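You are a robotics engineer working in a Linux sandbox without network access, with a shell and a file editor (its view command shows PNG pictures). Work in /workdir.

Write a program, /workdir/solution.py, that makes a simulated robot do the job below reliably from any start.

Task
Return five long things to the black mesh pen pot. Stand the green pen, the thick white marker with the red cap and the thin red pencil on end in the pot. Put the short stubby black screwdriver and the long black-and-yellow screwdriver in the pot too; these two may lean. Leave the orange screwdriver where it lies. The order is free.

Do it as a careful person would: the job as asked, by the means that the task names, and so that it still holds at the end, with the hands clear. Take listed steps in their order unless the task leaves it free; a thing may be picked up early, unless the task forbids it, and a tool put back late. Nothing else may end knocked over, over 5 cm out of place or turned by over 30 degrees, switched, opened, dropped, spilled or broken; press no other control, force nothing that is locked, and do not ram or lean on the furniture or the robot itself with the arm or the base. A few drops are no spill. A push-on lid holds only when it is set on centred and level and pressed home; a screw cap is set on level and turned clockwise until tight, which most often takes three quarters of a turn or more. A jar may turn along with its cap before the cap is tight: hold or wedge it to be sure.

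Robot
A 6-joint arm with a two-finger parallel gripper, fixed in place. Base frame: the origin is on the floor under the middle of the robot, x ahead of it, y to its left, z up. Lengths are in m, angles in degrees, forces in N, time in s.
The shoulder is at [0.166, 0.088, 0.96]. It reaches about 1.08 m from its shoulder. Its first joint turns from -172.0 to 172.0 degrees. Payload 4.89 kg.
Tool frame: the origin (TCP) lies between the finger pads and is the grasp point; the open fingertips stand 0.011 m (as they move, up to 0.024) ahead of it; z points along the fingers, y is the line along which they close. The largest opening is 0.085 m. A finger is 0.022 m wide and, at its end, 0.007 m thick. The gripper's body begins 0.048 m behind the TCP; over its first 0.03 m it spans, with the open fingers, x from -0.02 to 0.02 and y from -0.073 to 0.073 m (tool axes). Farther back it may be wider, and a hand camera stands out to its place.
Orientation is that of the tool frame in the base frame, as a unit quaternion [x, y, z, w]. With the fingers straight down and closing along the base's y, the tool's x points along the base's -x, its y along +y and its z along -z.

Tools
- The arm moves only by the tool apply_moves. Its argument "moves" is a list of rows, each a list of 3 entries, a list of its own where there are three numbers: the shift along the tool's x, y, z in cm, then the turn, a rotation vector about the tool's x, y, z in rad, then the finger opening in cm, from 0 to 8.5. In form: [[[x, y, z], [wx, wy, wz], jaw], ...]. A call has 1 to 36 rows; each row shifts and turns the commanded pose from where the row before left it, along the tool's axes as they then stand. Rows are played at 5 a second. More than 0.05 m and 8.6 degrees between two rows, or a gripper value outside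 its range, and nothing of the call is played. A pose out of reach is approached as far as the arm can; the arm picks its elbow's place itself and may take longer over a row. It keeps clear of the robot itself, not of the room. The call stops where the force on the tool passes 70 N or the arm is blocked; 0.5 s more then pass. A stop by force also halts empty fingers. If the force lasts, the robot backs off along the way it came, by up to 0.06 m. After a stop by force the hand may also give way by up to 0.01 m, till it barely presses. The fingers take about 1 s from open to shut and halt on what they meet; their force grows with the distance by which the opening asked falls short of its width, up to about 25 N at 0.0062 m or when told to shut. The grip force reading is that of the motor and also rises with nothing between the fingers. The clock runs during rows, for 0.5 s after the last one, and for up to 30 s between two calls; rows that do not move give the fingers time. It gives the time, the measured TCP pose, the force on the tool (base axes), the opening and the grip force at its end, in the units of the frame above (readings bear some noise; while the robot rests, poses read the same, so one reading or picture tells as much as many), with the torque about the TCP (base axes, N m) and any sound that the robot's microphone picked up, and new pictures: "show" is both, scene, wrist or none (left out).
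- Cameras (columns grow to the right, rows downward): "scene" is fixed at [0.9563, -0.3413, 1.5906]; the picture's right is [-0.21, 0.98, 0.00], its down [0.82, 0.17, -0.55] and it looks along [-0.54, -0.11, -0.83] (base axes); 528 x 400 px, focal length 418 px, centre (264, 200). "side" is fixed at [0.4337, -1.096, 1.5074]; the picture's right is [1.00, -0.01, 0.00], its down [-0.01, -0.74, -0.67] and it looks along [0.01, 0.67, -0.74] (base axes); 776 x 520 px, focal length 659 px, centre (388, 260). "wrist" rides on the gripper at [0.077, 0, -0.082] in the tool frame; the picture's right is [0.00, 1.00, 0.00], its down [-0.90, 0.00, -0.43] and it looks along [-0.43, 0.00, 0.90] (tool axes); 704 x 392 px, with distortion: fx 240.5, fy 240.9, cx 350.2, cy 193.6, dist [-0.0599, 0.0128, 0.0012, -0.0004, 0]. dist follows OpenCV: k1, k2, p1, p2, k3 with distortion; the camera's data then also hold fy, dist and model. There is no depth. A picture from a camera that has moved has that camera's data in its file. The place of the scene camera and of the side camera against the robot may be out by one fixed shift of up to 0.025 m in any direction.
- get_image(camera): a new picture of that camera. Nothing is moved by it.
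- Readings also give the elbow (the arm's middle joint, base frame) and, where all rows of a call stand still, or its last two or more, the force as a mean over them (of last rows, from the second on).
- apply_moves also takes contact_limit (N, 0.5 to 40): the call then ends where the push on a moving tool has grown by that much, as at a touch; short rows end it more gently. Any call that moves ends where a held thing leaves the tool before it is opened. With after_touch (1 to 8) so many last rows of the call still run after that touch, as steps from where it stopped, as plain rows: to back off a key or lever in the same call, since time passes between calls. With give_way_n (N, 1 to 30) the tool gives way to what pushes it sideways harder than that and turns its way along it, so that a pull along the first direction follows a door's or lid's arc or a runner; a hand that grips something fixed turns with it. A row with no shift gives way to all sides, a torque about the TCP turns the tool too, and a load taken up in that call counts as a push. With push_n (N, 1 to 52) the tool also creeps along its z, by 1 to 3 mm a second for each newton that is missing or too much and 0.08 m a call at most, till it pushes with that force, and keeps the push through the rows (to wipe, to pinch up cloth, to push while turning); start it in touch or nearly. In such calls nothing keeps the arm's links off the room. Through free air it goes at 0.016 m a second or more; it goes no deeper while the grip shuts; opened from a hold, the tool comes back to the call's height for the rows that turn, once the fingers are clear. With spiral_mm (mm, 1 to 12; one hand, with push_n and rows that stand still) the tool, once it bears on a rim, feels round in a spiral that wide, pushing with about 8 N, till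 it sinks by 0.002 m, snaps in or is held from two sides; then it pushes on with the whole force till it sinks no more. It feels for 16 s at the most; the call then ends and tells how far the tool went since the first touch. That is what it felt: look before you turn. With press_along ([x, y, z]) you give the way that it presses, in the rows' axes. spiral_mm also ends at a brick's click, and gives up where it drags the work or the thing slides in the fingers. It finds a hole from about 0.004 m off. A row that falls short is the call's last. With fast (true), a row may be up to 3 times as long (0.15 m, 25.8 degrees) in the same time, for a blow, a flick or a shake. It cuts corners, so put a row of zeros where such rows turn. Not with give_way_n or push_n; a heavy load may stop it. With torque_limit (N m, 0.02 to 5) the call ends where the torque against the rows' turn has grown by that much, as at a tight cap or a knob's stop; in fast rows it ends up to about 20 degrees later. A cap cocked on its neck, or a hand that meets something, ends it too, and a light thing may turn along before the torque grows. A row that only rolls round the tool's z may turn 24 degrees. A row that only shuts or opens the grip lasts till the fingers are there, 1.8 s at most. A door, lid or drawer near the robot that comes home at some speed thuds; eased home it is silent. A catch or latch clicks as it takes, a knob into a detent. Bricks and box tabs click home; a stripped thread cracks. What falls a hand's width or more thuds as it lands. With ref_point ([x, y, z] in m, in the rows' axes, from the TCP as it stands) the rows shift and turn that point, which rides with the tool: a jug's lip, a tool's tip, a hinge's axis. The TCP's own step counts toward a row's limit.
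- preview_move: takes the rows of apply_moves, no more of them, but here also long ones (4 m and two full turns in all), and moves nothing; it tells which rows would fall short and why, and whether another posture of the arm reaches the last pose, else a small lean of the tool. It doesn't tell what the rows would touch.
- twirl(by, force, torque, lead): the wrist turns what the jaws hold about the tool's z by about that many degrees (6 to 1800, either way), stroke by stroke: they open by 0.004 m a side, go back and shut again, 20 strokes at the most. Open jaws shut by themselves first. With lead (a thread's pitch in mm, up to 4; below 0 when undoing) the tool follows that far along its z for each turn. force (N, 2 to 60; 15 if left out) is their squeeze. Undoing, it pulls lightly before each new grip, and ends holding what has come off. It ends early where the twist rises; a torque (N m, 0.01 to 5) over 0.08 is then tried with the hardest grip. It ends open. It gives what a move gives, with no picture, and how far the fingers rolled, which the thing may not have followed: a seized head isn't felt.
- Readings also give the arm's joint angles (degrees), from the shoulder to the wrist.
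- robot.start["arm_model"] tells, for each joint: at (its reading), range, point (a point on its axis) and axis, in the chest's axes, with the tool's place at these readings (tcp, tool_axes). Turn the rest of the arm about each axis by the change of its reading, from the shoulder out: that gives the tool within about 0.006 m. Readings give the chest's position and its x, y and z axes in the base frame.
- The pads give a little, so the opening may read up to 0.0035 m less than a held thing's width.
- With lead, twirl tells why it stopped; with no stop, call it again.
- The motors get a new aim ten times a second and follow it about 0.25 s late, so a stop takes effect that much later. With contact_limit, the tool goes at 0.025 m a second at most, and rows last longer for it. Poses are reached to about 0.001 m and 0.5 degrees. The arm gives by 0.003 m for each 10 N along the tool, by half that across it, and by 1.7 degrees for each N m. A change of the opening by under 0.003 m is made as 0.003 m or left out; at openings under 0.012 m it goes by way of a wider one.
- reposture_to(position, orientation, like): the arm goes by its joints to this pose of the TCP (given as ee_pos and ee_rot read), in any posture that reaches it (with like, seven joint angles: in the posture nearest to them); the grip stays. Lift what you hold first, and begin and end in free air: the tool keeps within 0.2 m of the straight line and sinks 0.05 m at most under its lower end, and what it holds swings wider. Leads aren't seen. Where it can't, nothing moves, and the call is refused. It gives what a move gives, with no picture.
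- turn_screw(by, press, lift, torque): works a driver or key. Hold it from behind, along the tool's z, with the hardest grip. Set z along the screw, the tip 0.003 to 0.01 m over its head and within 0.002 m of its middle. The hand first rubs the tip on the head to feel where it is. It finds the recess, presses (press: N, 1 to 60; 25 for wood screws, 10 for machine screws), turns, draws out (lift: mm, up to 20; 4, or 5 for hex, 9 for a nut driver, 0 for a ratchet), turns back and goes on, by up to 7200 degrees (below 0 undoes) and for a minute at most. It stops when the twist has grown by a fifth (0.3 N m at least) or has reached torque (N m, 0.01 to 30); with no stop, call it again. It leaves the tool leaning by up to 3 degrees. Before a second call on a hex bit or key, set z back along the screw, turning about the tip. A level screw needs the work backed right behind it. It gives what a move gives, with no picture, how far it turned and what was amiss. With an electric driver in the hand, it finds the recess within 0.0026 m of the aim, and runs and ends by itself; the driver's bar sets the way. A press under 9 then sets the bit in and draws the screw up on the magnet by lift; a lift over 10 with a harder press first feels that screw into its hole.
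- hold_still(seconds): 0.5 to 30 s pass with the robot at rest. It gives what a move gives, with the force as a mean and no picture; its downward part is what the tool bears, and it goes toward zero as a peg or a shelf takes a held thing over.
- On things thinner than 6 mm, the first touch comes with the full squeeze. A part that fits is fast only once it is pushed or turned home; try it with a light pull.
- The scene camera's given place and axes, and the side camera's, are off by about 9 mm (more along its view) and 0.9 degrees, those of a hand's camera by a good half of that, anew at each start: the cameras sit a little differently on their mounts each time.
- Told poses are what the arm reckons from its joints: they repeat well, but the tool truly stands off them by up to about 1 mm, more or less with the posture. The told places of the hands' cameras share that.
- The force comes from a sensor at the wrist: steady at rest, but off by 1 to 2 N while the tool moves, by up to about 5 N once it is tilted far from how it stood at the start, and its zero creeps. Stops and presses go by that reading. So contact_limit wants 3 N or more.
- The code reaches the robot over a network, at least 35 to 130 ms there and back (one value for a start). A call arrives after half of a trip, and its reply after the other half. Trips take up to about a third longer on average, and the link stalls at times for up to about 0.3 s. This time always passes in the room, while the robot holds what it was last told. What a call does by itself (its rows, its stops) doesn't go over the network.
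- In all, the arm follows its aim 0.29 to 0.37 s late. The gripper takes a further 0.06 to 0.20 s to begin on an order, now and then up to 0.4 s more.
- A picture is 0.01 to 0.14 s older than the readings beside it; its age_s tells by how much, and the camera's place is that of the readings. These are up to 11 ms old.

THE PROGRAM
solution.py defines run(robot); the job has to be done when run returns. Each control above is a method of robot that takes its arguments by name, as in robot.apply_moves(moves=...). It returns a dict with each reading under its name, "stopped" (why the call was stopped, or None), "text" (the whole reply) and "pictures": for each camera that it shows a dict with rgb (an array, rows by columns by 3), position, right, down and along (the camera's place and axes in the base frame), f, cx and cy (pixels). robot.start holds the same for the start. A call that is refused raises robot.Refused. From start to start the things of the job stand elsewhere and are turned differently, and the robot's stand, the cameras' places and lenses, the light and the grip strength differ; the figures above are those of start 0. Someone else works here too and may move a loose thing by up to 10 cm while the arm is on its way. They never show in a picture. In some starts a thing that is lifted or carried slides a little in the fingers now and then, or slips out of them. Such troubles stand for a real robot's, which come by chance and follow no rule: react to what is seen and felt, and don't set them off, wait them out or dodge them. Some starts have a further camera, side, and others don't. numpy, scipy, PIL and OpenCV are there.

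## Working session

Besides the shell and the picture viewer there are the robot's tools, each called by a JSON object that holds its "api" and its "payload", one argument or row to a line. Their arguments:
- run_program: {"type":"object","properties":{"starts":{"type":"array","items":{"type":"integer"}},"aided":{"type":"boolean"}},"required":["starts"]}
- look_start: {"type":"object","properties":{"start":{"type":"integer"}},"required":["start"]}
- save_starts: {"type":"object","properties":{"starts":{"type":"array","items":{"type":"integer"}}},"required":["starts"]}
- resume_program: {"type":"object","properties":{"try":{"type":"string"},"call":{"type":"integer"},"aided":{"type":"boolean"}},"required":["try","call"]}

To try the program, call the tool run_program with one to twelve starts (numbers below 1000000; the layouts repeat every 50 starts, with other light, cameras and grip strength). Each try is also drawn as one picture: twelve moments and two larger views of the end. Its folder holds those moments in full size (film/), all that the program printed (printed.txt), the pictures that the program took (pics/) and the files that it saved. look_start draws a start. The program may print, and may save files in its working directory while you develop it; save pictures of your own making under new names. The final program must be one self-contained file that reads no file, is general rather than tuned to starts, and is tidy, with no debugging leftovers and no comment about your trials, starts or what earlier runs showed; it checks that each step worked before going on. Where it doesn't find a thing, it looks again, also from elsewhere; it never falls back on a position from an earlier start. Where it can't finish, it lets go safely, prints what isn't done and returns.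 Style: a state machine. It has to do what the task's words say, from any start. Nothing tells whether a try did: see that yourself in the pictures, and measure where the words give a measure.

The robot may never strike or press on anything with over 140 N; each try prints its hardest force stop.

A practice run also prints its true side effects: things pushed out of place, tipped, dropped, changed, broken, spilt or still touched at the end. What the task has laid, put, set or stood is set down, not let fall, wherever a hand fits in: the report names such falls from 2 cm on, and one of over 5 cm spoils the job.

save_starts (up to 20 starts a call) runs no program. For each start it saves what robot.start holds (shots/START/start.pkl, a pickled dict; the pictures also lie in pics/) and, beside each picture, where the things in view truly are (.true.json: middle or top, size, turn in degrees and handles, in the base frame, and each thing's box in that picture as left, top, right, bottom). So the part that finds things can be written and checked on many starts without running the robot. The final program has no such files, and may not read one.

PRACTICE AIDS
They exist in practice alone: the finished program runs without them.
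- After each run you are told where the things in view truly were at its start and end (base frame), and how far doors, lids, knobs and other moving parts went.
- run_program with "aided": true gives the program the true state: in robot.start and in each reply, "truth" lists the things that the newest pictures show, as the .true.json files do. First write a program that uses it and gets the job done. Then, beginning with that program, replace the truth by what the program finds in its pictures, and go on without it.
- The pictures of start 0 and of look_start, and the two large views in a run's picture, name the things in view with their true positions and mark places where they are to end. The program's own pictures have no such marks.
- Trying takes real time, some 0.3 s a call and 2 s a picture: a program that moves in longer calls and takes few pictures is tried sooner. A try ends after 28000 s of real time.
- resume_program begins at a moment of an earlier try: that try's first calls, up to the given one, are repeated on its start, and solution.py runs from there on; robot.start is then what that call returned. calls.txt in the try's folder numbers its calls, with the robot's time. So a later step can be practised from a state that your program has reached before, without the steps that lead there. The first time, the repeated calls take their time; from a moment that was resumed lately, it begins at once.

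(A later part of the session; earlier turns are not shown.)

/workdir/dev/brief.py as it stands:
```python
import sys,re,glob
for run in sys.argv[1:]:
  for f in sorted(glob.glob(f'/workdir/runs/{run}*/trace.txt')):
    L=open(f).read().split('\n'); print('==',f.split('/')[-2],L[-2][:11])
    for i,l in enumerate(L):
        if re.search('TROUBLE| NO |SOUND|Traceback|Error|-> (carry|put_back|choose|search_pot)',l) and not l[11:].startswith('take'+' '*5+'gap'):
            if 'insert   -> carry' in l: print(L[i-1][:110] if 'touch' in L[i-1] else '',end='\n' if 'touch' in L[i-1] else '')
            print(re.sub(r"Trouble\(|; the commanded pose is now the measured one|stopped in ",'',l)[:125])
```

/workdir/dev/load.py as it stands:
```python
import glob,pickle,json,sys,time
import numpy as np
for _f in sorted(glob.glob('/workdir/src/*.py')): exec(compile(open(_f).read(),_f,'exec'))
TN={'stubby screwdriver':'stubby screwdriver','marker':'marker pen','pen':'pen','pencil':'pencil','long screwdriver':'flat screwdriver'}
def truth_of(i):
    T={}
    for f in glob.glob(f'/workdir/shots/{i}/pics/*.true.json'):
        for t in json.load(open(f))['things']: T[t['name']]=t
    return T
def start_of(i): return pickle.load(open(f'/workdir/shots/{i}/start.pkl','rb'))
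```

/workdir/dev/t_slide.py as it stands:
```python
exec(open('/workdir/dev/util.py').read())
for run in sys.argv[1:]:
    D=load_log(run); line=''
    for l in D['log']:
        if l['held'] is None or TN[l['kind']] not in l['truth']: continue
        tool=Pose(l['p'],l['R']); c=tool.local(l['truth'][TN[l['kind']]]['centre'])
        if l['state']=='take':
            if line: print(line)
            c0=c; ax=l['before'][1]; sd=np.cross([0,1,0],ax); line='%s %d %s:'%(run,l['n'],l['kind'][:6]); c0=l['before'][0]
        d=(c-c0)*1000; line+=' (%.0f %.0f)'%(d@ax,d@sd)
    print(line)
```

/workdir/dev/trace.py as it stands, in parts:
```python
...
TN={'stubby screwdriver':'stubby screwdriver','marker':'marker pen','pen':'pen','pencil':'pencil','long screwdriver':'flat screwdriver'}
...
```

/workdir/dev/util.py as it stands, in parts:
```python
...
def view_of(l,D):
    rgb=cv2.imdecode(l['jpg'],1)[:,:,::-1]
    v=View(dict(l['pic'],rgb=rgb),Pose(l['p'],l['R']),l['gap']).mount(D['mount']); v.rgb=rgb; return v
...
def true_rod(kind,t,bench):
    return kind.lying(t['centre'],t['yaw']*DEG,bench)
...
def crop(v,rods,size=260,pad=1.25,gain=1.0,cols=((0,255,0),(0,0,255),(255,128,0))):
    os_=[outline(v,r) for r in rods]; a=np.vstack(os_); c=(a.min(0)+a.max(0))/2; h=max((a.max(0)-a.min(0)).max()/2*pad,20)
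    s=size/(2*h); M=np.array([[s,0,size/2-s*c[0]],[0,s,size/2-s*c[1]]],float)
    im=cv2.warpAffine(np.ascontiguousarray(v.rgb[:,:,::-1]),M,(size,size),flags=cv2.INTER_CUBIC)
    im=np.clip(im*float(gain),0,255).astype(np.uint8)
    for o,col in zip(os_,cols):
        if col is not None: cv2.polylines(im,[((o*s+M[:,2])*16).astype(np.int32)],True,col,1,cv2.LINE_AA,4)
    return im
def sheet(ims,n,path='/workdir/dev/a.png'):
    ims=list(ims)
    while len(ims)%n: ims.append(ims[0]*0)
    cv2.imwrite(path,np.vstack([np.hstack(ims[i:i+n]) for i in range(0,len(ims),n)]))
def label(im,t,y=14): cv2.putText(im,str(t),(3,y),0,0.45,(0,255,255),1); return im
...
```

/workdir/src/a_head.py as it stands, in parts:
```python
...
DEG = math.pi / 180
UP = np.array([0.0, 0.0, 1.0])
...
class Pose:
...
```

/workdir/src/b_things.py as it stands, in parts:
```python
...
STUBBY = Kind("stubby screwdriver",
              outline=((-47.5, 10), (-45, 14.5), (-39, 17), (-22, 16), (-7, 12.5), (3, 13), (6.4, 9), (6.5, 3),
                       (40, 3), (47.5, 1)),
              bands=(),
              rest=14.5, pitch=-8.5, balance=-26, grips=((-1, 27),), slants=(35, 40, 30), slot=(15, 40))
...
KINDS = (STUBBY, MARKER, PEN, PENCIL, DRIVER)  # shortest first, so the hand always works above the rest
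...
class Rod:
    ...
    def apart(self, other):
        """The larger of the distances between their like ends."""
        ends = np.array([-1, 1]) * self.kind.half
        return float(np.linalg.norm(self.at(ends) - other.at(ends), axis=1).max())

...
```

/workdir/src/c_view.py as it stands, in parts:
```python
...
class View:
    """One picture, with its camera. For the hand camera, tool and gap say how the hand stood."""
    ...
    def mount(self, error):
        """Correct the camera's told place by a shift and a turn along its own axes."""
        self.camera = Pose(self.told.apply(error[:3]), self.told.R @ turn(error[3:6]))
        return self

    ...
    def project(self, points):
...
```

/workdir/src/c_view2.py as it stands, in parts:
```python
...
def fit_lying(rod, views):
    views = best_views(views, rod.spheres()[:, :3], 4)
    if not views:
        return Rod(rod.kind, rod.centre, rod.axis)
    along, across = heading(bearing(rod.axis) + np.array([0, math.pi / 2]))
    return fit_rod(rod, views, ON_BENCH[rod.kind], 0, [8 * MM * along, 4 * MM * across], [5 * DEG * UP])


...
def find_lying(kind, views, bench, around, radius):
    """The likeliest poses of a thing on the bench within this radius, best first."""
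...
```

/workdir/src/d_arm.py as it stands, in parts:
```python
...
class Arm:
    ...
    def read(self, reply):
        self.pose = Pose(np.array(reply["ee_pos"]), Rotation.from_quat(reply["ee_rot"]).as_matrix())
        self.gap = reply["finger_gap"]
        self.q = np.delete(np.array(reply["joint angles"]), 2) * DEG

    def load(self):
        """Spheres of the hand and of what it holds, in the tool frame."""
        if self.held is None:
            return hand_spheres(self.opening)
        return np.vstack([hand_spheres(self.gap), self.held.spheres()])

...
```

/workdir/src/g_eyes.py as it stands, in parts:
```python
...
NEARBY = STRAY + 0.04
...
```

{"api": "run_program", "payload": {
  "starts": [2,3,4,5,6,7],
  "aided": true
}}

```text
start 2: the program ran to its end; ended at 340 s after 189 calls; force stops 0; side effects: none; picture: runs/013_start2/film.png
truly, at the start (base frame, m): pen middle [0.315, 0.669, 0.755], turned 26.0 degrees; pen pot middle [0.617, 0.39, 0.799], turned 22.0 degrees; marker pen middle [0.38, 0.585, 0.759], turned -170.0 degrees; pencil middle [0.605, 0.607, 0.754], turned -140.0 degrees; stubby screwdriver middle [0.388, 0.277, 0.766], turned 80.0 degrees; flat screwdriver middle [0.535, 0.35, 0.765], turned -90.0 degrees; parts scale tare button middle [0.584, 0.135, 0.769], slid to -0.0 (shut 0.0, open 0.002); nut middle [0.598, 0.002, 0.768], turned -90.0 degrees; nut middle [0.594, -0.042, 0.768], turned -40.0 degrees; steel parts dish middle [0.61, -0.02, 0.771], turned -90.0 degrees; nut middle [0.63, -0.024, 0.768], turned -65.0 degrees; parts scale middle [0.67, 0.19, 0.759], turned -90.0 degrees; sponge middle [0.75, -0.035, 0.766]
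truly, at the end (base frame, m): pen middle [0.613, 0.364, 0.824], turned 72.0 degrees; pen pot middle [0.617, 0.391, 0.799], turned 22.0 degrees; marker pen middle [0.637, 0.376, 0.821], turned 31.0 degrees; pencil middle [0.592, 0.411, 0.839], turned 137.0 degrees; stubby screwdriver middle [0.626, 0.405, 0.801], turned -117.0 degrees; flat screwdriver middle [0.581, 0.374, 0.853], turned 30.0 degrees; parts scale middle [0.67, 0.19, 0.759], turned -90.0 degrees; parts scale tare button middle [0.584, 0.135, 0.769], slid to -0.0 (shut 0.0, open 0.002); cross screwdriver middle [0.885, 0.388, 0.765], turned -4.0 degrees; pliers middle [0.852, 0.251, 0.758], turned -102.0 degrees; blue backup stick middle [0.725, 0.637, 0.754], turned 20.0 degrees; orange rescue stick middle [0.772, 0.627, 0.754], turned -15.0 degrees; white data plug at the switch middle [0.876, 0.565, 0.765], turned -90.0 degrees; memory card middle [0.628, 0.698, 0.751], turned -50.0 degrees; red power slider middle [0.94, 0.5, 0.783], slid to 0.011 (shut 0.0, open 0.011); memory card middle [0.678, 0.704, 0.751], turned -108.0 degrees
truly, parts that move: parts scale tare button slides from 0 (shut) to 2 (open) mm: -0 at the start, -0 to -0 on the way, -0 at the end; right arrow key slides from 0 (shut) to 2 (open) mm: -0 at the start, -0 to -0 on the way, -0 at the end; down arrow key slides from 0 (shut) to 2 (open) mm: -0 at the start, -0 to -0 on the way, -0 at the end; left arrow key slides from 0 (shut) to 2 (open) mm: -0 at the start, -0 to -0 on the way, -0 at the end; up arrow key slides from 0 (shut) to 2 (open) mm: -0 at the start, -0 to -0 on the way, -0 at the end; right Ctrl key slides from 0 (shut) to 2 (open) mm: -0 at the start, -0 to -0 on the way, -0 at the end; red power slider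 slides from 0 (shut) to 11 (open) mm: 11 at the start, 11 to 11 on the way, 11 at the end; top pedestal drawer slides from 0 (shut) to 455 (open) mm: 0 at the start, 0 to 0 on the way, 0 at the end

start 3: the program ran to its end; ended at 341 s after 186 calls; force stops 0; side effects: none; picture: runs/013_start3/film.png
truly, at the start (base frame, m): pen middle [0.343, 0.724, 0.755], turned -77.0 degrees; pen pot middle [0.617, 0.522, 0.799], turned 160.0 degrees; marker pen middle [0.423, 0.429, 0.759], turned 18.0 degrees; pencil middle [0.382, 0.557, 0.754], turned -111.0 degrees; stubby screwdriver middle [0.647, 0.387, 0.766], turned -38.0 degrees; flat screwdriver middle [0.535, 0.35, 0.765], turned -90.0 degrees
truly, at the end (base frame, m): pen middle [0.623, 0.496, 0.824], turned -86.0 degrees; pen pot middle [0.617, 0.525, 0.799], turned 160.0 degrees; marker pen middle [0.642, 0.52, 0.821], turned 38.0 degrees; pencil middle [0.587, 0.531, 0.839], turned 173.0 degrees; stubby screwdriver middle [0.621, 0.537, 0.801], turned -109.0 degrees; flat screwdriver middle [0.598, 0.492, 0.858], turned 73.0 degrees; blue backup stick middle [0.725, 0.637, 0.754], turned 20.0 degrees; memory card middle [0.628, 0.698, 0.751], turned -50.0 degrees; orange rescue stick middle [0.772, 0.627, 0.754], turned -15.0 degrees; memory card middle [0.678, 0.704, 0.751], turned -108.0 degrees; spare drive middle [0.738, 0.7, 0.751], turned -66.0 degrees; brass spacer middle [0.797, 0.693, 0.753], turned 15.0 degrees; white data plug at the switch middle [0.876, 0.565, 0.765], turned -90.0 degrees; brass spacer middle [0.782, 0.715, 0.753], turned 70.0 degrees; brass spacer middle [0.825, 0.678, 0.753], turned -28.0 degrees; brass spacer middle [0.812, 0.712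, 0.753], turned -70.0 degrees
truly, parts that move: right Ctrl key slides from 0 (shut) to 2 (open) mm: -0 at the start, -0 to -0 on the way, -0 at the end; Alt Gr key slides from 0 (shut) to 2 (open) mm: -0 at the start, -0 to -0 on the way, -0 at the end; right Shift key slides from 0 (shut) to 2 (open) mm: -0 at the start, -0 to -0 on the way, -0 at the end; Slash key slides from 0 (shut) to 2 (open) mm: -0 at the start, -0 to -0 on the way, -0 at the end; Comma key slides from 0 (shut) to 2 (open) mm: -0 at the start, -0 to -0 on the way, -0 at the end; space bar slides from 0 (shut) to 2 (open) mm: -0 at the start, -0 to -0 on the way, -0 at the end; M key slides from 0 (shut) to 2 (open) mm: -0 at the start, -0 to -0 on the way, -0 at the end; down arrow key slides from 0 (shut) to 2 (open) mm: -0 at the start, -0 to -0 on the way, -0 at the end

start 4: the program ran to its end; ended at 436 s after 247 calls; force stops 0; side effects: none; picture: runs/013_start4/film.png
truly, at the start (base frame, m): pen middle [0.719, -0.309, 0.755], turned 180.0 degrees; pen pot middle [0.373, -0.706, 0.799], turned 39.0 degrees; marker pen middle [0.686, -0.418, 0.759], turned 139.0 degrees; pencil middle [0.485, -0.342, 0.754], turned -25.0 degrees; stubby screwdriver middle [0.566, -0.453, 0.766], turned 104.0 degrees; flat screwdriver middle [0.3, -0.585, 0.765], turned -180.0 degrees; parts scale tare button middle [0.085, -0.634, 0.769], slid to -0.0 (shut 0.0, open 0.002); nut middle [-0.048, -0.648, 0.768], turned -180.0 degrees; parts scale middle [0.14, -0.72, 0.759], turned 180.0 degrees; nut middle [-0.092, -0.644, 0.768], turned -130.0 degrees; steel parts dish middle [-0.07, -0.66, 0.771], turned 180.0 degrees; nut middle [-0.074, -0.68, 0.768],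 turned -155.0 degrees
truly, at the end (base frame, m): pen middle [0.37, -0.692, 0.824], turned 86.0 degrees; pen pot middle [0.378, -0.718, 0.799], turned 41.0 degrees; marker pen middle [0.356, -0.716, 0.821], turned -69.0 degrees; pencil middle [0.402, -0.698, 0.839], turned 47.0 degrees; stubby screwdriver middle [0.377, -0.734, 0.801], turned 84.0 degrees; flat screwdriver middle [0.387, -0.679, 0.854], turned -100.0 degrees; cross screwdriver middle [0.338, -0.935, 0.765], turned -94.0 degrees; blue backup stick middle [0.587, -0.775, 0.754], turned -70.0 degrees; orange rescue stick middle [0.577, -0.822, 0.754], turned -105.0 degrees; parts scale middle [0.14, -0.72, 0.759], turned 180.0 degrees; pliers middle [0.201, -0.902, 0.758], turned 168.0 degrees; white data plug at the switch middle [0.515, -0.926, 0.765], turned -180.0 degrees; red power slider middle [0.45, -0.99, 0.783], slid to 0.011 (shut 0.0, open 0.011); network switch middle [0.5, -0.973, 0.765], turned -180.0 degrees; memory card middle [0.648, -0.678, 0.751], turned -140.0 degrees; memory card middle [0.654, -0.728, 0.751], turned 162.0 degrees
truly, parts that move: parts scale tare button slides from 0 (shut) to 2 (open) mm: -0 at the start, -0 to -0 on the way, -0 at the end; right Shift key slides from 0 (shut) to 2 (open) mm: -0 at the start, -0 to -0 on the way, -0 at the end; Enter key slides from 0 (shut) to 2 (open) mm: -0 at the start, -0 to -0 on the way, -0 at the end; down arrow key slides from 0 (shut) to 2 (open) mm: -0 at the start, -0 to -0 on the way, -0 at the end; left arrow key slides from 0 (shut) to 2 (open) mm: -0 at the start, -0 to -0 on the way, -0 at the end; right arrow key slides from 0 (shut) to 2 (open) mm: -0 at the start, -0 to -0 on the way, -0 at the end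; right Ctrl key slides from 0 (shut) to 2 (open) mm: -0 at the start, -0 to -0 on the way, -0 at the end; Alt Gr key slides from 0 (shut) to 2 (open) mm: -0 at the start, -0 to -0 on the way, -0 at the end
take: stopped in row 5: the held thing left the tool; the commanded pose is now the measured one
approach: the pencil is not where it was seen

start 5: the program ran to its end; ended at 362 s after 189 calls; force stops 0; side effects: none; picture: runs/013_start5/film.png
truly, at the start (base frame, m): pen middle [0.835, -0.351, 0.755], turned 117.0 degrees; pen pot middle [0.343, -0.72, 0.799], turned -158.0 degrees; marker pen middle [0.713, -0.471, 0.759], turned 175.0 degrees; pencil middle [0.57, -0.355, 0.754], turned -51.0 degrees; stubby screwdriver middle [0.544, -0.61, 0.766], turned 101.0 degrees; flat screwdriver middle [0.348, -0.576, 0.765], turned -1.0 degrees
truly, at the end (base frame, m): pen middle [0.319, -0.708, 0.824], turned 153.0 degrees; pen pot middle [0.343, -0.72, 0.799], turned -158.0 degrees; marker pen middle [0.329, -0.738, 0.821], turned -73.0 degrees; pencil middle [0.364, -0.697, 0.839], turned 41.0 degrees; stubby screwdriver middle [0.354, -0.726, 0.801], turned 140.0 degrees; flat screwdriver middle [0.334, -0.682, 0.855], turned -74.0 degrees; cross screwdriver middle [0.338, -0.935, 0.765], turned -94.0 degrees; parts scale middle [0.14, -0.72, 0.759], turned 180.0 degrees; pliers middle [0.201, -0.902, 0.758], turned 168.0 degrees; blue backup stick middle [0.587, -0.775, 0.754], turned -70.0 degrees; orange rescue stick middle [0.577, -0.822, 0.754], turned -105.0 degrees; white data plug at the switch middle [0.515, -0.926, 0.765], turned -180.0 degrees; parts scale tare button middle [0.085, -0.634, 0.769],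 slid to -0.0 (shut 0.0, open 0.002); red power slider middle [0.45, -0.99, 0.783], slid to 0.011 (shut 0.0, open 0.011); network switch middle [0.5, -0.973, 0.765], turned -180.0 degrees; insulating tape middle [0.265, -1.015, 0.759], turned 180.0 degrees
truly, parts that move: Alt Gr key slides from 0 (shut) to 2 (open) mm: -0 at the start, -0 to -0 on the way, -0 at the end; left arrow key slides from 0 (shut) to 2 (open) mm: -0 at the start, -0 to -0 on the way, -0 at the end; right Ctrl key slides from 0 (shut) to 2 (open) mm: -0 at the start, -0 to -0 on the way, -0 at the end; space bar slides from 0 (shut) to 2 (open) mm: -0 at the start, -0 to -0 on the way, -0 at the end; down arrow key slides from 0 (shut) to 2 (open) mm: -0 at the start, -0 to -0 on the way, -0 at the end; right arrow key slides from 0 (shut) to 2 (open) mm: -0 at the start, -0 to -0 on the way, -0 at the end; up arrow key slides from 0 (shut) to 2 (open) mm: -0 at the start, -0 to -0 on the way, -0 at the end; M key slides from 0 (shut) to 2 (open) mm: -0 at the start, -0 to -0 on the way, -0 at the end

start 6: the program ran to its end; ended at 505 s after 291 calls; force stops 0; side effects: none; picture: runs/013_start6/film.png
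truly, at the start (base frame, m): pen middle [0.604, -0.37, 0.755], turned 27.0 degrees; pen pot middle [0.397, -0.765, 0.799], turned 161.0 degrees; marker pen middle [0.871, -0.468, 0.759], turned 130.0 degrees; pencil middle [0.385, -0.497, 0.754], turned -152.0 degrees; stubby screwdriver middle [0.231, -0.448, 0.766], turned 112.0 degrees; flat screwdriver middle [0.35, -0.585, 0.765], turned -180.0 degrees; parts scale tare button middle [0.135, -0.634, 0.769], slid to -0.0 (shut 0.0, open 0.002); nut middle [0.002, -0.648, 0.768], turned -180.0 degrees; parts scale middle [0.19, -0.72, 0.759], turned 180.0 degrees; steel parts dish middle [-0.02, -0.66, 0.771], turned 180.0 degrees; nut middle [-0.042, -0.644, 0.768], turned -130.0 degrees; nut middle [-0.024, -0.68, 0.768], turned -155.0 degrees
truly, at the end (base frame, m): pen middle [0.371, -0.755, 0.824], turned -19.0 degrees; pen pot middle [0.397, -0.765, 0.799], turned 161.0 degrees; marker pen middle [0.378, -0.779, 0.821], turned -69.0 degrees; pencil middle [0.421, -0.744, 0.839], turned 30.0 degrees; stubby screwdriver middle [0.406, -0.773, 0.801], turned 152.0 degrees; flat screwdriver middle [0.383, -0.729, 0.854], turned -86.0 degrees; cross screwdriver middle [0.388, -0.935, 0.765], turned -94.0 degrees; pliers middle [0.251, -0.902, 0.758], turned 168.0 degrees; parts scale middle [0.19, -0.72, 0.759], turned 180.0 degrees; red power slider middle [0.5, -0.99, 0.783], slid to 0.011 (shut 0.0, open 0.011); white data plug at the switch middle [0.565, -0.926, 0.765], turned -180.0 degrees; orange rescue stick middle [0.627, -0.822, 0.754], turned -105.0 degrees; blue backup stick middle [0.637, -0.775, 0.754], turned -70.0 degrees; network switch middle [0.55, -0.973, 0.765], turned -180.0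 degrees; insulating tape middle [0.315, -1.015, 0.759], turned 180.0 degrees; empty tape core middle [0.25, -1.0, 0.759], turned 180.0 degrees
truly, parts that move: parts scale tare button slides from 0 (shut) to 2 (open) mm: -0 at the start, -0 to -0 on the way, -0 at the end; down arrow key slides from 0 (shut) to 2 (open) mm: -0 at the start, -0 to -0 on the way, -0 at the end; left arrow key slides from 0 (shut) to 2 (open) mm: -0 at the start, -0 to -0 on the way, -0 at the end; right arrow key slides from 0 (shut) to 2 (open) mm: -0 at the start, -0 to -0 on the way, -0 at the end; right Ctrl key slides from 0 (shut) to 2 (open) mm: -0 at the start, -0 to -0 on the way, -0 at the end; Alt Gr key slides from 0 (shut) to 2 (open) mm: -0 at the start, -0 to -0 on the way, -0 at the end; up arrow key slides from 0 (shut) to 2 (open) mm: -0 at the start, -0 to -0 on the way, -0 at the end; Slash key slides from 0 (shut) to 2 (open) mm: -0 at the start, -0 to -0 on the way, -0 at the end
take: stopped in row 5: the held thing left the tool; the commanded pose is now the measured one
take: stopped in row 4: the held thing left the tool; the commanded pose is now the measured one
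carry: stopped in row 6: the held thing left the tool; the commanded pose is now the measured one
carry: stopped in row 5: the held thing left the tool; the commanded pose is now the measured one
approach: the pencil is not where it was seen
take: stopped in row 6: the held thing left the tool; the commanded pose is now the measured one

start 7: the program ran to its end; ended at 370 s after 209 calls; force stops 0; side effects: none; picture: runs/013_start7/film.png
truly, at the start (base frame, m): pen middle [0.569, -0.431, 0.755], turned -93.0 degrees; pen pot middle [0.39, -0.812, 0.799], turned -67.0 degrees; marker pen middle [0.432, -0.431, 0.759], turned -15.0 degrees; pencil middle [0.364, -0.529, 0.754], turned 159.0 degrees; stubby screwdriver middle [0.177, -0.568, 0.766], turned -23.0 degrees; flat screwdriver middle [0.278, -0.708, 0.765], turned 82.0 degrees; nut middle [-0.124, -0.73, 0.768], turned -155.0 degrees; nut middle [-0.142, -0.694, 0.768], turned -130.0 degrees; steel parts dish middle [-0.12, -0.71, 0.771], turned 180.0 degrees; nut middle [-0.098, -0.698, 0.768], turned 180.0 degrees; sponge middle [-0.135, -0.85, 0.766]; mug middle [-0.22, -0.95, 0.797], turned 150.0 degrees; lid middle [-0.22, -1.09, 0.96], turned 180.0 degrees; parts scale tare button middle [0.035, -0.684, 0.769], slid to -0.0 (shut 0.0, open 0.002); parts scale middle [0.09, -0.77, 0.759], turned 180.0 degrees; water bottle middle [-0.22, -1.09, 0.856], turned 180.0 degrees
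truly, at the end (base frame, m): pen middle [0.367, -0.795, 0.824], turned 122.0 degrees; pen pot middle [0.39, -0.811, 0.799], turned -68.0 degrees; marker pen middle [0.376, -0.83, 0.821], turned -73.0 degrees; pencil middle [0.4, -0.782, 0.84], turned 75.0 degrees; stubby screwdriver middle [0.4, -0.816, 0.801], turned 141.0 degrees; flat screwdriver middle [0.353, -0.807, 0.859], turned 12.0 degrees; blue backup stick middle [0.537, -0.825, 0.754], turned -70.0 degrees; orange rescue stick middle [0.527, -0.872, 0.754], turned -105.0 degrees; white data plug at the switch middle [0.465, -0.976, 0.765], turned 180.0 degrees; cross screwdriver middle [0.288, -0.985, 0.765], turned -94.0 degrees; red power slider middle [0.4, -1.04, 0.783], slid to 0.011 (shut 0.0, open 0.011); network switch middle [0.45, -1.023, 0.765], turned 180.0 degrees; spare drive middle [0.6, -0.838, 0.751], turned -156.0 degrees; memory card middle [0.604, -0.778, 0.751], turned 162.0 degrees; brass spacer middle [0.578, -0.925, 0.753], turned -118.0 degrees; memory card middle [0.598, -0.728, 0.751], turned -140.0 degrees
truly, parts that move: parts scale tare button slides from 0 (shut) to 2 (open) mm: -0 at the start, -0 to -0 on the way, -0 at the end; right arrow key slides from 0 (shut) to 2 (open) mm: -0 at the start, -0 to -0 on the way, -0 at the end; down arrow key slides from 0 (shut) to 2 (open) mm: -0 at the start, -0 to -0 on the way, -0 at the end; up arrow key slides from 0 (shut) to 2 (open) mm: -0 at the start, -0 to -0 on the way, -0 at the end; left arrow key slides from 0 (shut) to 2 (open) mm: -0 at the start, -0 to -0 on the way, -0 at the end; red power slider slides from 0 (shut) to 11 (open) mm: 11 at the start, 11 to 11 on the way, 11 at the end; top pedestal drawer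 slides from 0 (shut) to 455 (open) mm: 0 at the start, 0 to 0 on the way, 0 at the end
carry: stopped in row 16: the held thing left the tool; the commanded pose is now the measured one
take: stopped in row 7: the held thing left the tool; the commanded pose is now the measured one
```

```bash
cd /workdir; python3 dev/brief.py 013 | grep -v "check_pot NO" | cut -c1-110; grep -h "touch" runs/013_start*/trace.txt | grep insert | sed 's/.*touch foot//' | tr '\n' ';' | cut -c1-1800; echo; python3 dev/t_slide.py 013_start{4,6,7} | cut -c11-90
```

```text
== 013_start2  189   340 
== 013_start3  186   341 
 159   287 insert     touch foot [ 6. -5. 30.] F [-1.4, -1.1, -0.5]
 160   289 insert   -> carry
 167   305 insert     touch foot [-7.  5. 57.] F [-1.7, -0.7, -1.0]
 168   307 insert   -> carry
== 013_start4  247   436 
  25    52 approach locate stub NO [0.44, 0.32, 0.3]
  58   113 insert     touch foot [ 8. -6. 89.] F [0.4, -1.3, -0.3]
  59   115 insert   -> carry
 137   253 take     TROUBLE pen 'row 5: the held thing left the tool') gap 0.0 at [ 0.661 -0.311  0.886]
 179   325 approach locate pncl NO [0.35]
 179   325 approach TROUBLE pncl 'the pencil is not where it was seen') gap 25.8 at [ 0.548 -0.372  0.817]
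== 013_start5  189   362 
== 013_start6  291   505 
  50    97 take     TROUBLE stub 'row 5: the held thing left the tool') gap 0.0 at [ 0.329 -0.423  0.865]
 126   234 take     TROUBLE pen 'row 4: the held thing left the tool') gap 0.0 at [ 0.551 -0.396  0.855]
 146   266 carry    TROUBLE pen 'row 6: the held thing left the tool') gap 0.0 at [ 0.52  -0.538  0.938]
 166   295 carry    TROUBLE pen 'row 5: the held thing left the tool') gap 0.0 at [ 0.516 -0.597  0.935]
 205   359 approach locate pncl NO []
 205   359 approach TROUBLE pncl 'the pencil is not where it was seen') gap 25.6 at [ 0.324 -0.529  0.886]
 253   439 take     TROUBLE drvr 'row 6: the held thing left the tool') gap 0.0 at [ 0.423 -0.585  0.9  ]
== 013_start7  209   370 
  93   166 carry    TROUBLE pen 'row 16: the held thing left the tool') gap 0.0 at [ 0.484 -0.639  0.986]
 171   307 take     TROUBLE drvr 'row 7: the held thing left the tool') gap 0.0 at [ 0.272 -0.771  0.925]
 [ 6. 13.  1.] F [0.4, 0.7, -0.1]; [ 17. -15.   2.] F [-0.2, -0.4, -0.1]; [ -2. -17.  -1.] F [-0.1, -0.1, -0.3]; [-15.   9.   2.] F [-0.5, -0.7, -0.1]; [-9. -5.  6.] F [0.2, -0.4, -0.5]; [ 3. 15.  0.] F [-0.3, 0.0, -0.8]; [22. -6.  3.] F [-0.6, -0.8, -0.7]; [  1. -19.   1.] F [-0.7, -1.2, -0.2]; [-16.   3.   1.] F [-0.5, -0.8, 0.3]; [ 6. -5. 30.] F [-1.4, -1.1, -0.5]; [-7.  5. 57.] F [-1.7, -0.7, -1.0]; [-4. -9.  6.] F [-1.6, -1.3, -1.0]; [ 8. -6. 89.] F [0.4, -1.3, -0.3]; [ -2. -16.   1.] F [0.4, -1.2, 0.3]; [-23.   4.   2.] F [0.5, -1.7, 0.9]; [-8. 16.  1.] F [0.5, -1.3, 0.5]; [13. 12.  2.] F [0.1, -0.9, 0.7]; [ 3. 10.  3.] F [0.0, -0.5, 0.7]; [ 7. -5.  1.] F [0.9, 0.0, -1.3]; [-16. -17.   1.] F [2.3, -1.5, -0.9]; [-16.   6.   1.] F [1.6, -2.2, -1.9]; [ 9. 16.  2.] F [1.1, -1.0, 0.1]; [-3. 11. -0.] F [2.2, -2.0, -1.3]; [ 7. -6.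  0.] F [0.3, -2.4, 1.4]; [-19. -13.   4.] F [-0.5, -1.5, 0.7]; [-17.   6.   0.] F [-0.6, -2.3, 1.3]; [14. 15.  4.] F [-0.7, -1.6, 0.5]; [-3.  9.  6.] F [-0.1, -2.2, 0.2]; [ 7. -6.  0.] F [0.7, 1.8, -0.7]; [-15. -18.   3.] F [0.6, 2.1, -0.2]; [-17.   7.   3.] F [1.0, 2.9, 0.6]; [ 5. 17.  2.] F [1.0, 3.1, 0.7]; [-11.   2.   6.] F [1.7, 4.8, -0.1];

 32 stubby: (-0 1)
 51 stubby: (-0 -1) (-1 3) (-1 3) (-2 4) (-1 3) (-1 3)
 89 marker: (1 -1)
 108 marker: (-2 2) (-2 1) (-3 1) (-2 1)
 156 pen: (-1 2) (-1 2) (-1 2) (-1 2)
 199 pencil: (-3 1) (-4 1) (-3 3) (-4 2)
 229 long s: (3 1) (3 1) (4 2) (3 2)
 32 stubby: (0 1)
 67 stubby: (1 -1) (1 -1) (0 -2) (0 -1)
 97 marker: (-3 0) (-3 1) (-2 1) (-2 1)
 145 pen: (-0 1)
 165 pen: (0 0)
 185 pen: (-0 0) (-1 1) (0 1) (0 0)
 224 pencil: (-4 1) (-4 -0) (-4 0) (-4 -0)
 273 long s: (5 3) (5 3) (5 3) (4 2)
 32 stubby: (-1 -2) (-0 -2) (0 -1) (-0 -2)
 62 marker: (-3 1) (-3 1) (-3 1) (-2 1)
 92 pen: (2 -1)
 112 pen: (0 -0) (-0 1) (-0 1) (-2 0)
 142 pencil: (-3 0) (-3 1) (-3 1) (-3 1)
 191 long s: (4 3) (4 3) (4 2) (4 1)
```

```bash
cd /workdir; cat > dev/ends.py <<'EOF'
exec(open('/workdir/dev/util.py').read())
ims=[]
for run in sys.argv[1:]:
  for f in sorted(glob.glob(f'/workdir/runs/{run}*/log.pkl')):
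    D=pickle.load(open(f,'rb')); ls=[l for l in D['log'] if l['state'] in('verify','finish')][-2:]
    for l in ls:
        v=view_of(l,D); c=v.project(l['pot']+0.1*UP); x,y=int(np.clip(c[0]-100,0,504)),int(np.clip(c[1]-125,0,162))
        ims.append(label(np.clip(v.rgb[y:y+230,x:x+200,::-1]*1.3,0,255).astype(np.uint8).copy(),f.split('/')[-2][4:]))
sheet(ims,6)
EOF
python3 dev/ends.py 013
```

```text
(no output)
```

View /workdir/dev/a.png

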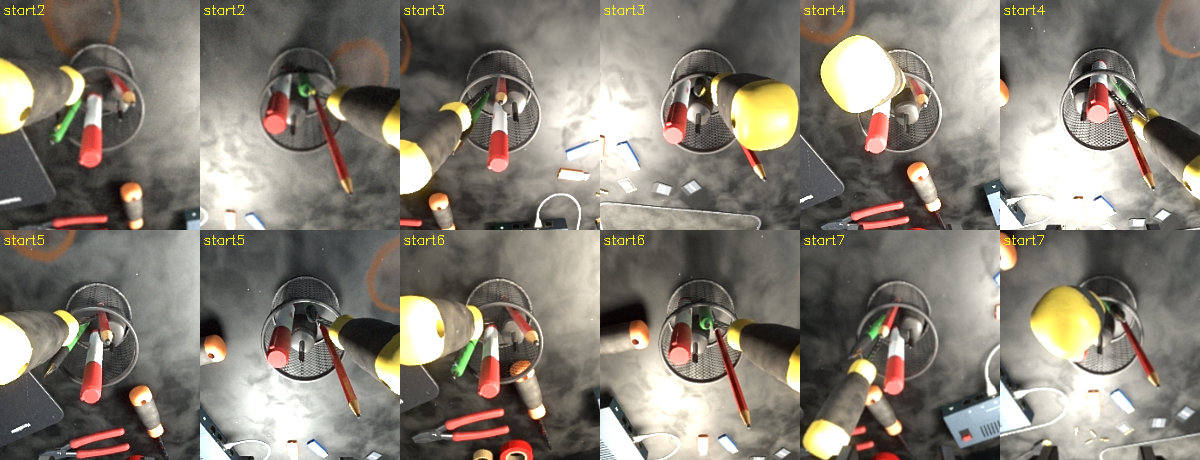

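```bash
cd /workdir; cat >> dev/util.py <<'EOF'
def all_logs(pats=('012','013')):
    for p in pats:
        for f in sorted(glob.glob(f'/workdir/runs/{p}*/log.pkl')): yield f.split('/')[-2],pickle.load(open(f,'rb'))
EOF
cat > /tmp/t.py <<'EOF'
exec(open('/workdir/dev/util.py').read())
ims=[]
for name,D in all_logs():
    ls=[l for l in D['log'] if l['state']=='approach' and l['kind']==STUBBY.name and STUBBY.name in l['truth']][:4]
    for l in ls:
        v=view_of(l,D); tr=true_rod(STUBBY,l['truth'][STUBBY.name],D['bench']); f=fit_lying(tr,[v])
        im=crop(v,[tr,f],150,pad=1.45,gain=1.4,cols=(None,None)); label(im,'%s %.2f %.0f'%(name[9:],f.score,(f.centre-tr.centre)@tr.axis*1000)); ims.append(im)
sheet(ims,8)
EOF
python3 /tmp/t.py
```

```text
(no output)
```

View /workdir/dev/a.png

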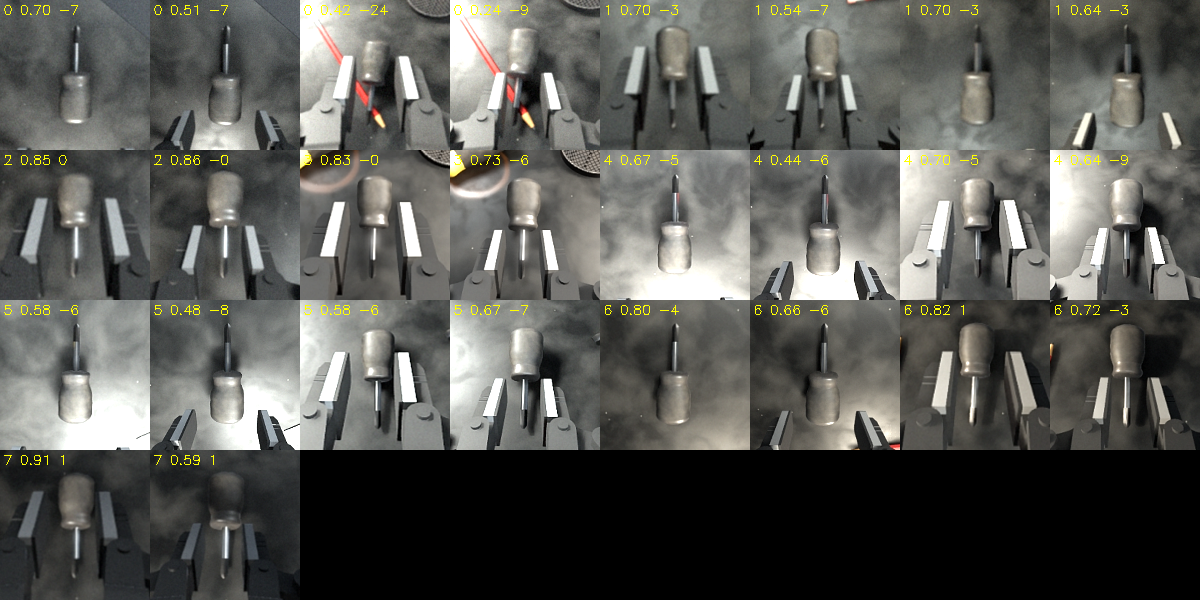

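```bash
cd /workdir; sed -n 1,25p dev/t_survey.py | cut -c1-200; ls runs/006_start0
```

```text
exec(open('/workdir/dev/load.py').read())
import os
def loadcal(f):
    D=pickle.load(open(f,'rb')); views=[View(l['pic'],Pose(l['p'],l['R']),l['gap']) for l in D['log']]
    i=int(f.split('start')[1].split('/')[0]); T=truth_of(i%50); cf=f.replace('log.pkl','cal.pkl')
    if not os.path.exists(cf): pickle.dump(calibrate(views,0.75),open(cf,'wb'))
    m,bench,n=pickle.load(open(cf,'rb'))
    for v in views: v.mount(m)
    return D,views,T,bench,i
if __name__=='__main__':
  for f in sorted(glob.glob(sys.argv[1])):
    D,views,T,bench,i=loadcal(f); t0=time.time()
    p,sc=find_pot(views,bench,D['centre'],0.55)
    s='%d pot %.2f %.1f'%(i,sc,np.linalg.norm((p-T['pen pot']['centre'])[:2])*1000)
    for k in KINDS:
        g=find_lying(k,views,bench,D['centre'],0.6); t=T[TN[k.name]]; u=heading(t['yaw']*DEG); b=g[0]; e=(b.centre-t['centre'])*1000
        wrong=[r.score for r in g if np.linalg.norm(r.centre-t['centre'])>0.02 or r.axis@u<0]+[0]
        s+=' | %.2f(%.2f) %.0f %.0f %.0f'%(b.score,wrong[0],e@u,e@np.cross(UP,u),(bearing(b.axis)/DEG-t['yaw']+180)%360-180)
    print(s,'%.0fs'%(time.time()-t0))
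cal.pkl
calls.txt
film.png
log.pkl
printed.txt
solution.py
```

```bash
cd /workdir; cat > dev/stubcases.py <<'EOF'
exec(open('/workdir/dev/util.py').read())
def stub_cases(pats=('012','013'),old=True,neg=4):
    if old:
      for f in sorted(glob.glob('/workdir/runs/006_start*/log.pkl')):
        D=pickle.load(open(f,'rb')); i=int(f.split('start')[1].split('/')[0]); m,bench,n=pickle.load(open(f.replace('log.pkl','cal.pkl'),'rb'))
        yield 'survey','o%d'%i,[View(l['pic'],Pose(l['p'],l['R']),l['gap']).mount(m) for l in D['log']],bench,D['centre'],0.55,true_rod(STUBBY,truth_of(i)[STUBBY.name],bench)
    for name,D in all_logs(pats):
        b=D['bench']; k=0
        if not old:
            ls=[l for l in D['log'] if l['state']=='survey']; T={}
            for l in ls: T.update(l['truth'])
            if STUBBY.name in T:
                c=np.array([T[TN[q.name]]['centre'] for q in KINDS[1:] if TN[q.name] in T]); yield 'survey',name,[view_of(l,D) for l in ls],b,(c.min(0)+c.max(0))/2,0.55,true_rod(STUBBY,T[STUBBY.name],b)
        for l in D['log']:
            if l['state']!='approach' or TN[l['kind']] not in l['truth']: continue
            c=np.array(l['truth'][TN[l['kind']]]['centre'])
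            if l['kind']==STUBBY.name: yield 'close','%s:%d'%(name,l['n']),[view_of(l,D)],b,c,NEARBY,true_rod(STUBBY,l['truth'][STUBBY.name],b)
            elif k<2*neg:
                k+=1
                if k%2==(len(name)+l['n']//50)%2: yield 'neg','%s:%d'%(name,l['n']),[view_of(l,D)],b,c,NEARBY,None
def evaluate(cases,show=True):
    R=[]
    for typ,name,views,bench,around,radius,tr in cases:
        g=find_lying(STUBBY,views,bench,around,radius)
        wrong=max([r.score for r in g if tr is None or r.apart(tr)>0.03]+[0]); right=[r for r in g if tr is not None and r.apart(tr)<0.03]
        loc=fit_lying(tr,views) if tr is not None else None
        e=(loc.centre-tr.centre)*1000 if loc else None
        R.append(dict(typ=typ,name=name,wrong=wrong,found=right[0].score if right else 0,loc=loc and loc.score,along=loc and e@tr.axis,side=loc and e@np.cross(UP,tr.axis),yaw=loc and np.cross(tr.axis,loc.axis)[2]/DEG,g=g))
    for typ in ('survey','close','neg'):
        r=[x for x in R if x['typ']==typ]
        if not r: continue
        f=lambda k,fmt='%.0f',m=100: ' '.join(fmt%(v*m) for v in sorted(x[k] for x in r))
        print(typ,'wrong',' '.join(f('wrong').split()[-8:]))
        if typ!='neg':
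            print('   found',' '.join(f('found').split()[:12]),'| local',' '.join(f('loc').split()[:12]),'median %.0f'%(100*np.median([x['loc'] for x in r])))
            for k in ('along','side','yaw'): v=np.array([x[k] for x in r]); print('   %s %.1f±%.1f max %.0f'%(k,np.median(v),v.std(),abs(v).max()),end='')
            print('\n   worst margins',[(x['name'],round(x['found']-x['wrong'],2)) for x in sorted(r,key=lambda x:x['found']-x['wrong'])[:4]])
    return R
EOF
cat > /tmp/t.py <<'EOF'
exec(open('/workdir/dev/stubcases.py').read())
t=time.time(); evaluate(stub_cases()); print(time.time()-t)
EOF
python3 /tmp/t.py
```

```text
survey wrong 35 35 37 43 43 44 48 49
   found 58 60 65 67 70 74 77 80 83 87 | local 58 60 65 67 70 74 77 80 83 86 median 72
   along -1.3±2.8 max 8   side -0.3±1.7 max 4   yaw 1.4±3.5 max 7
   worst margins [('o5', 0.1), ('o3', 0.2), ('o4', 0.24), ('o9', 0.25)]
close wrong 45 45 45 46 49 51 54 56
   found 0 0 44 48 51 54 56 58 58 59 63 64 | local 24 42 44 48 51 54 58 58 59 64 64 66 median 70
   along -5.0±4.4 max 24   side -1.1±2.7 max 8   yaw 0.3±3.8 max 8
   worst margins [('012_start0:43', -0.45), ('012_start0:40', -0.4), ('013_start5:25', -0.02), ('013_start7:25', 0.03)]
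neg wrong 47 47 48 48 50 50 56 56
46.880502223968506
```

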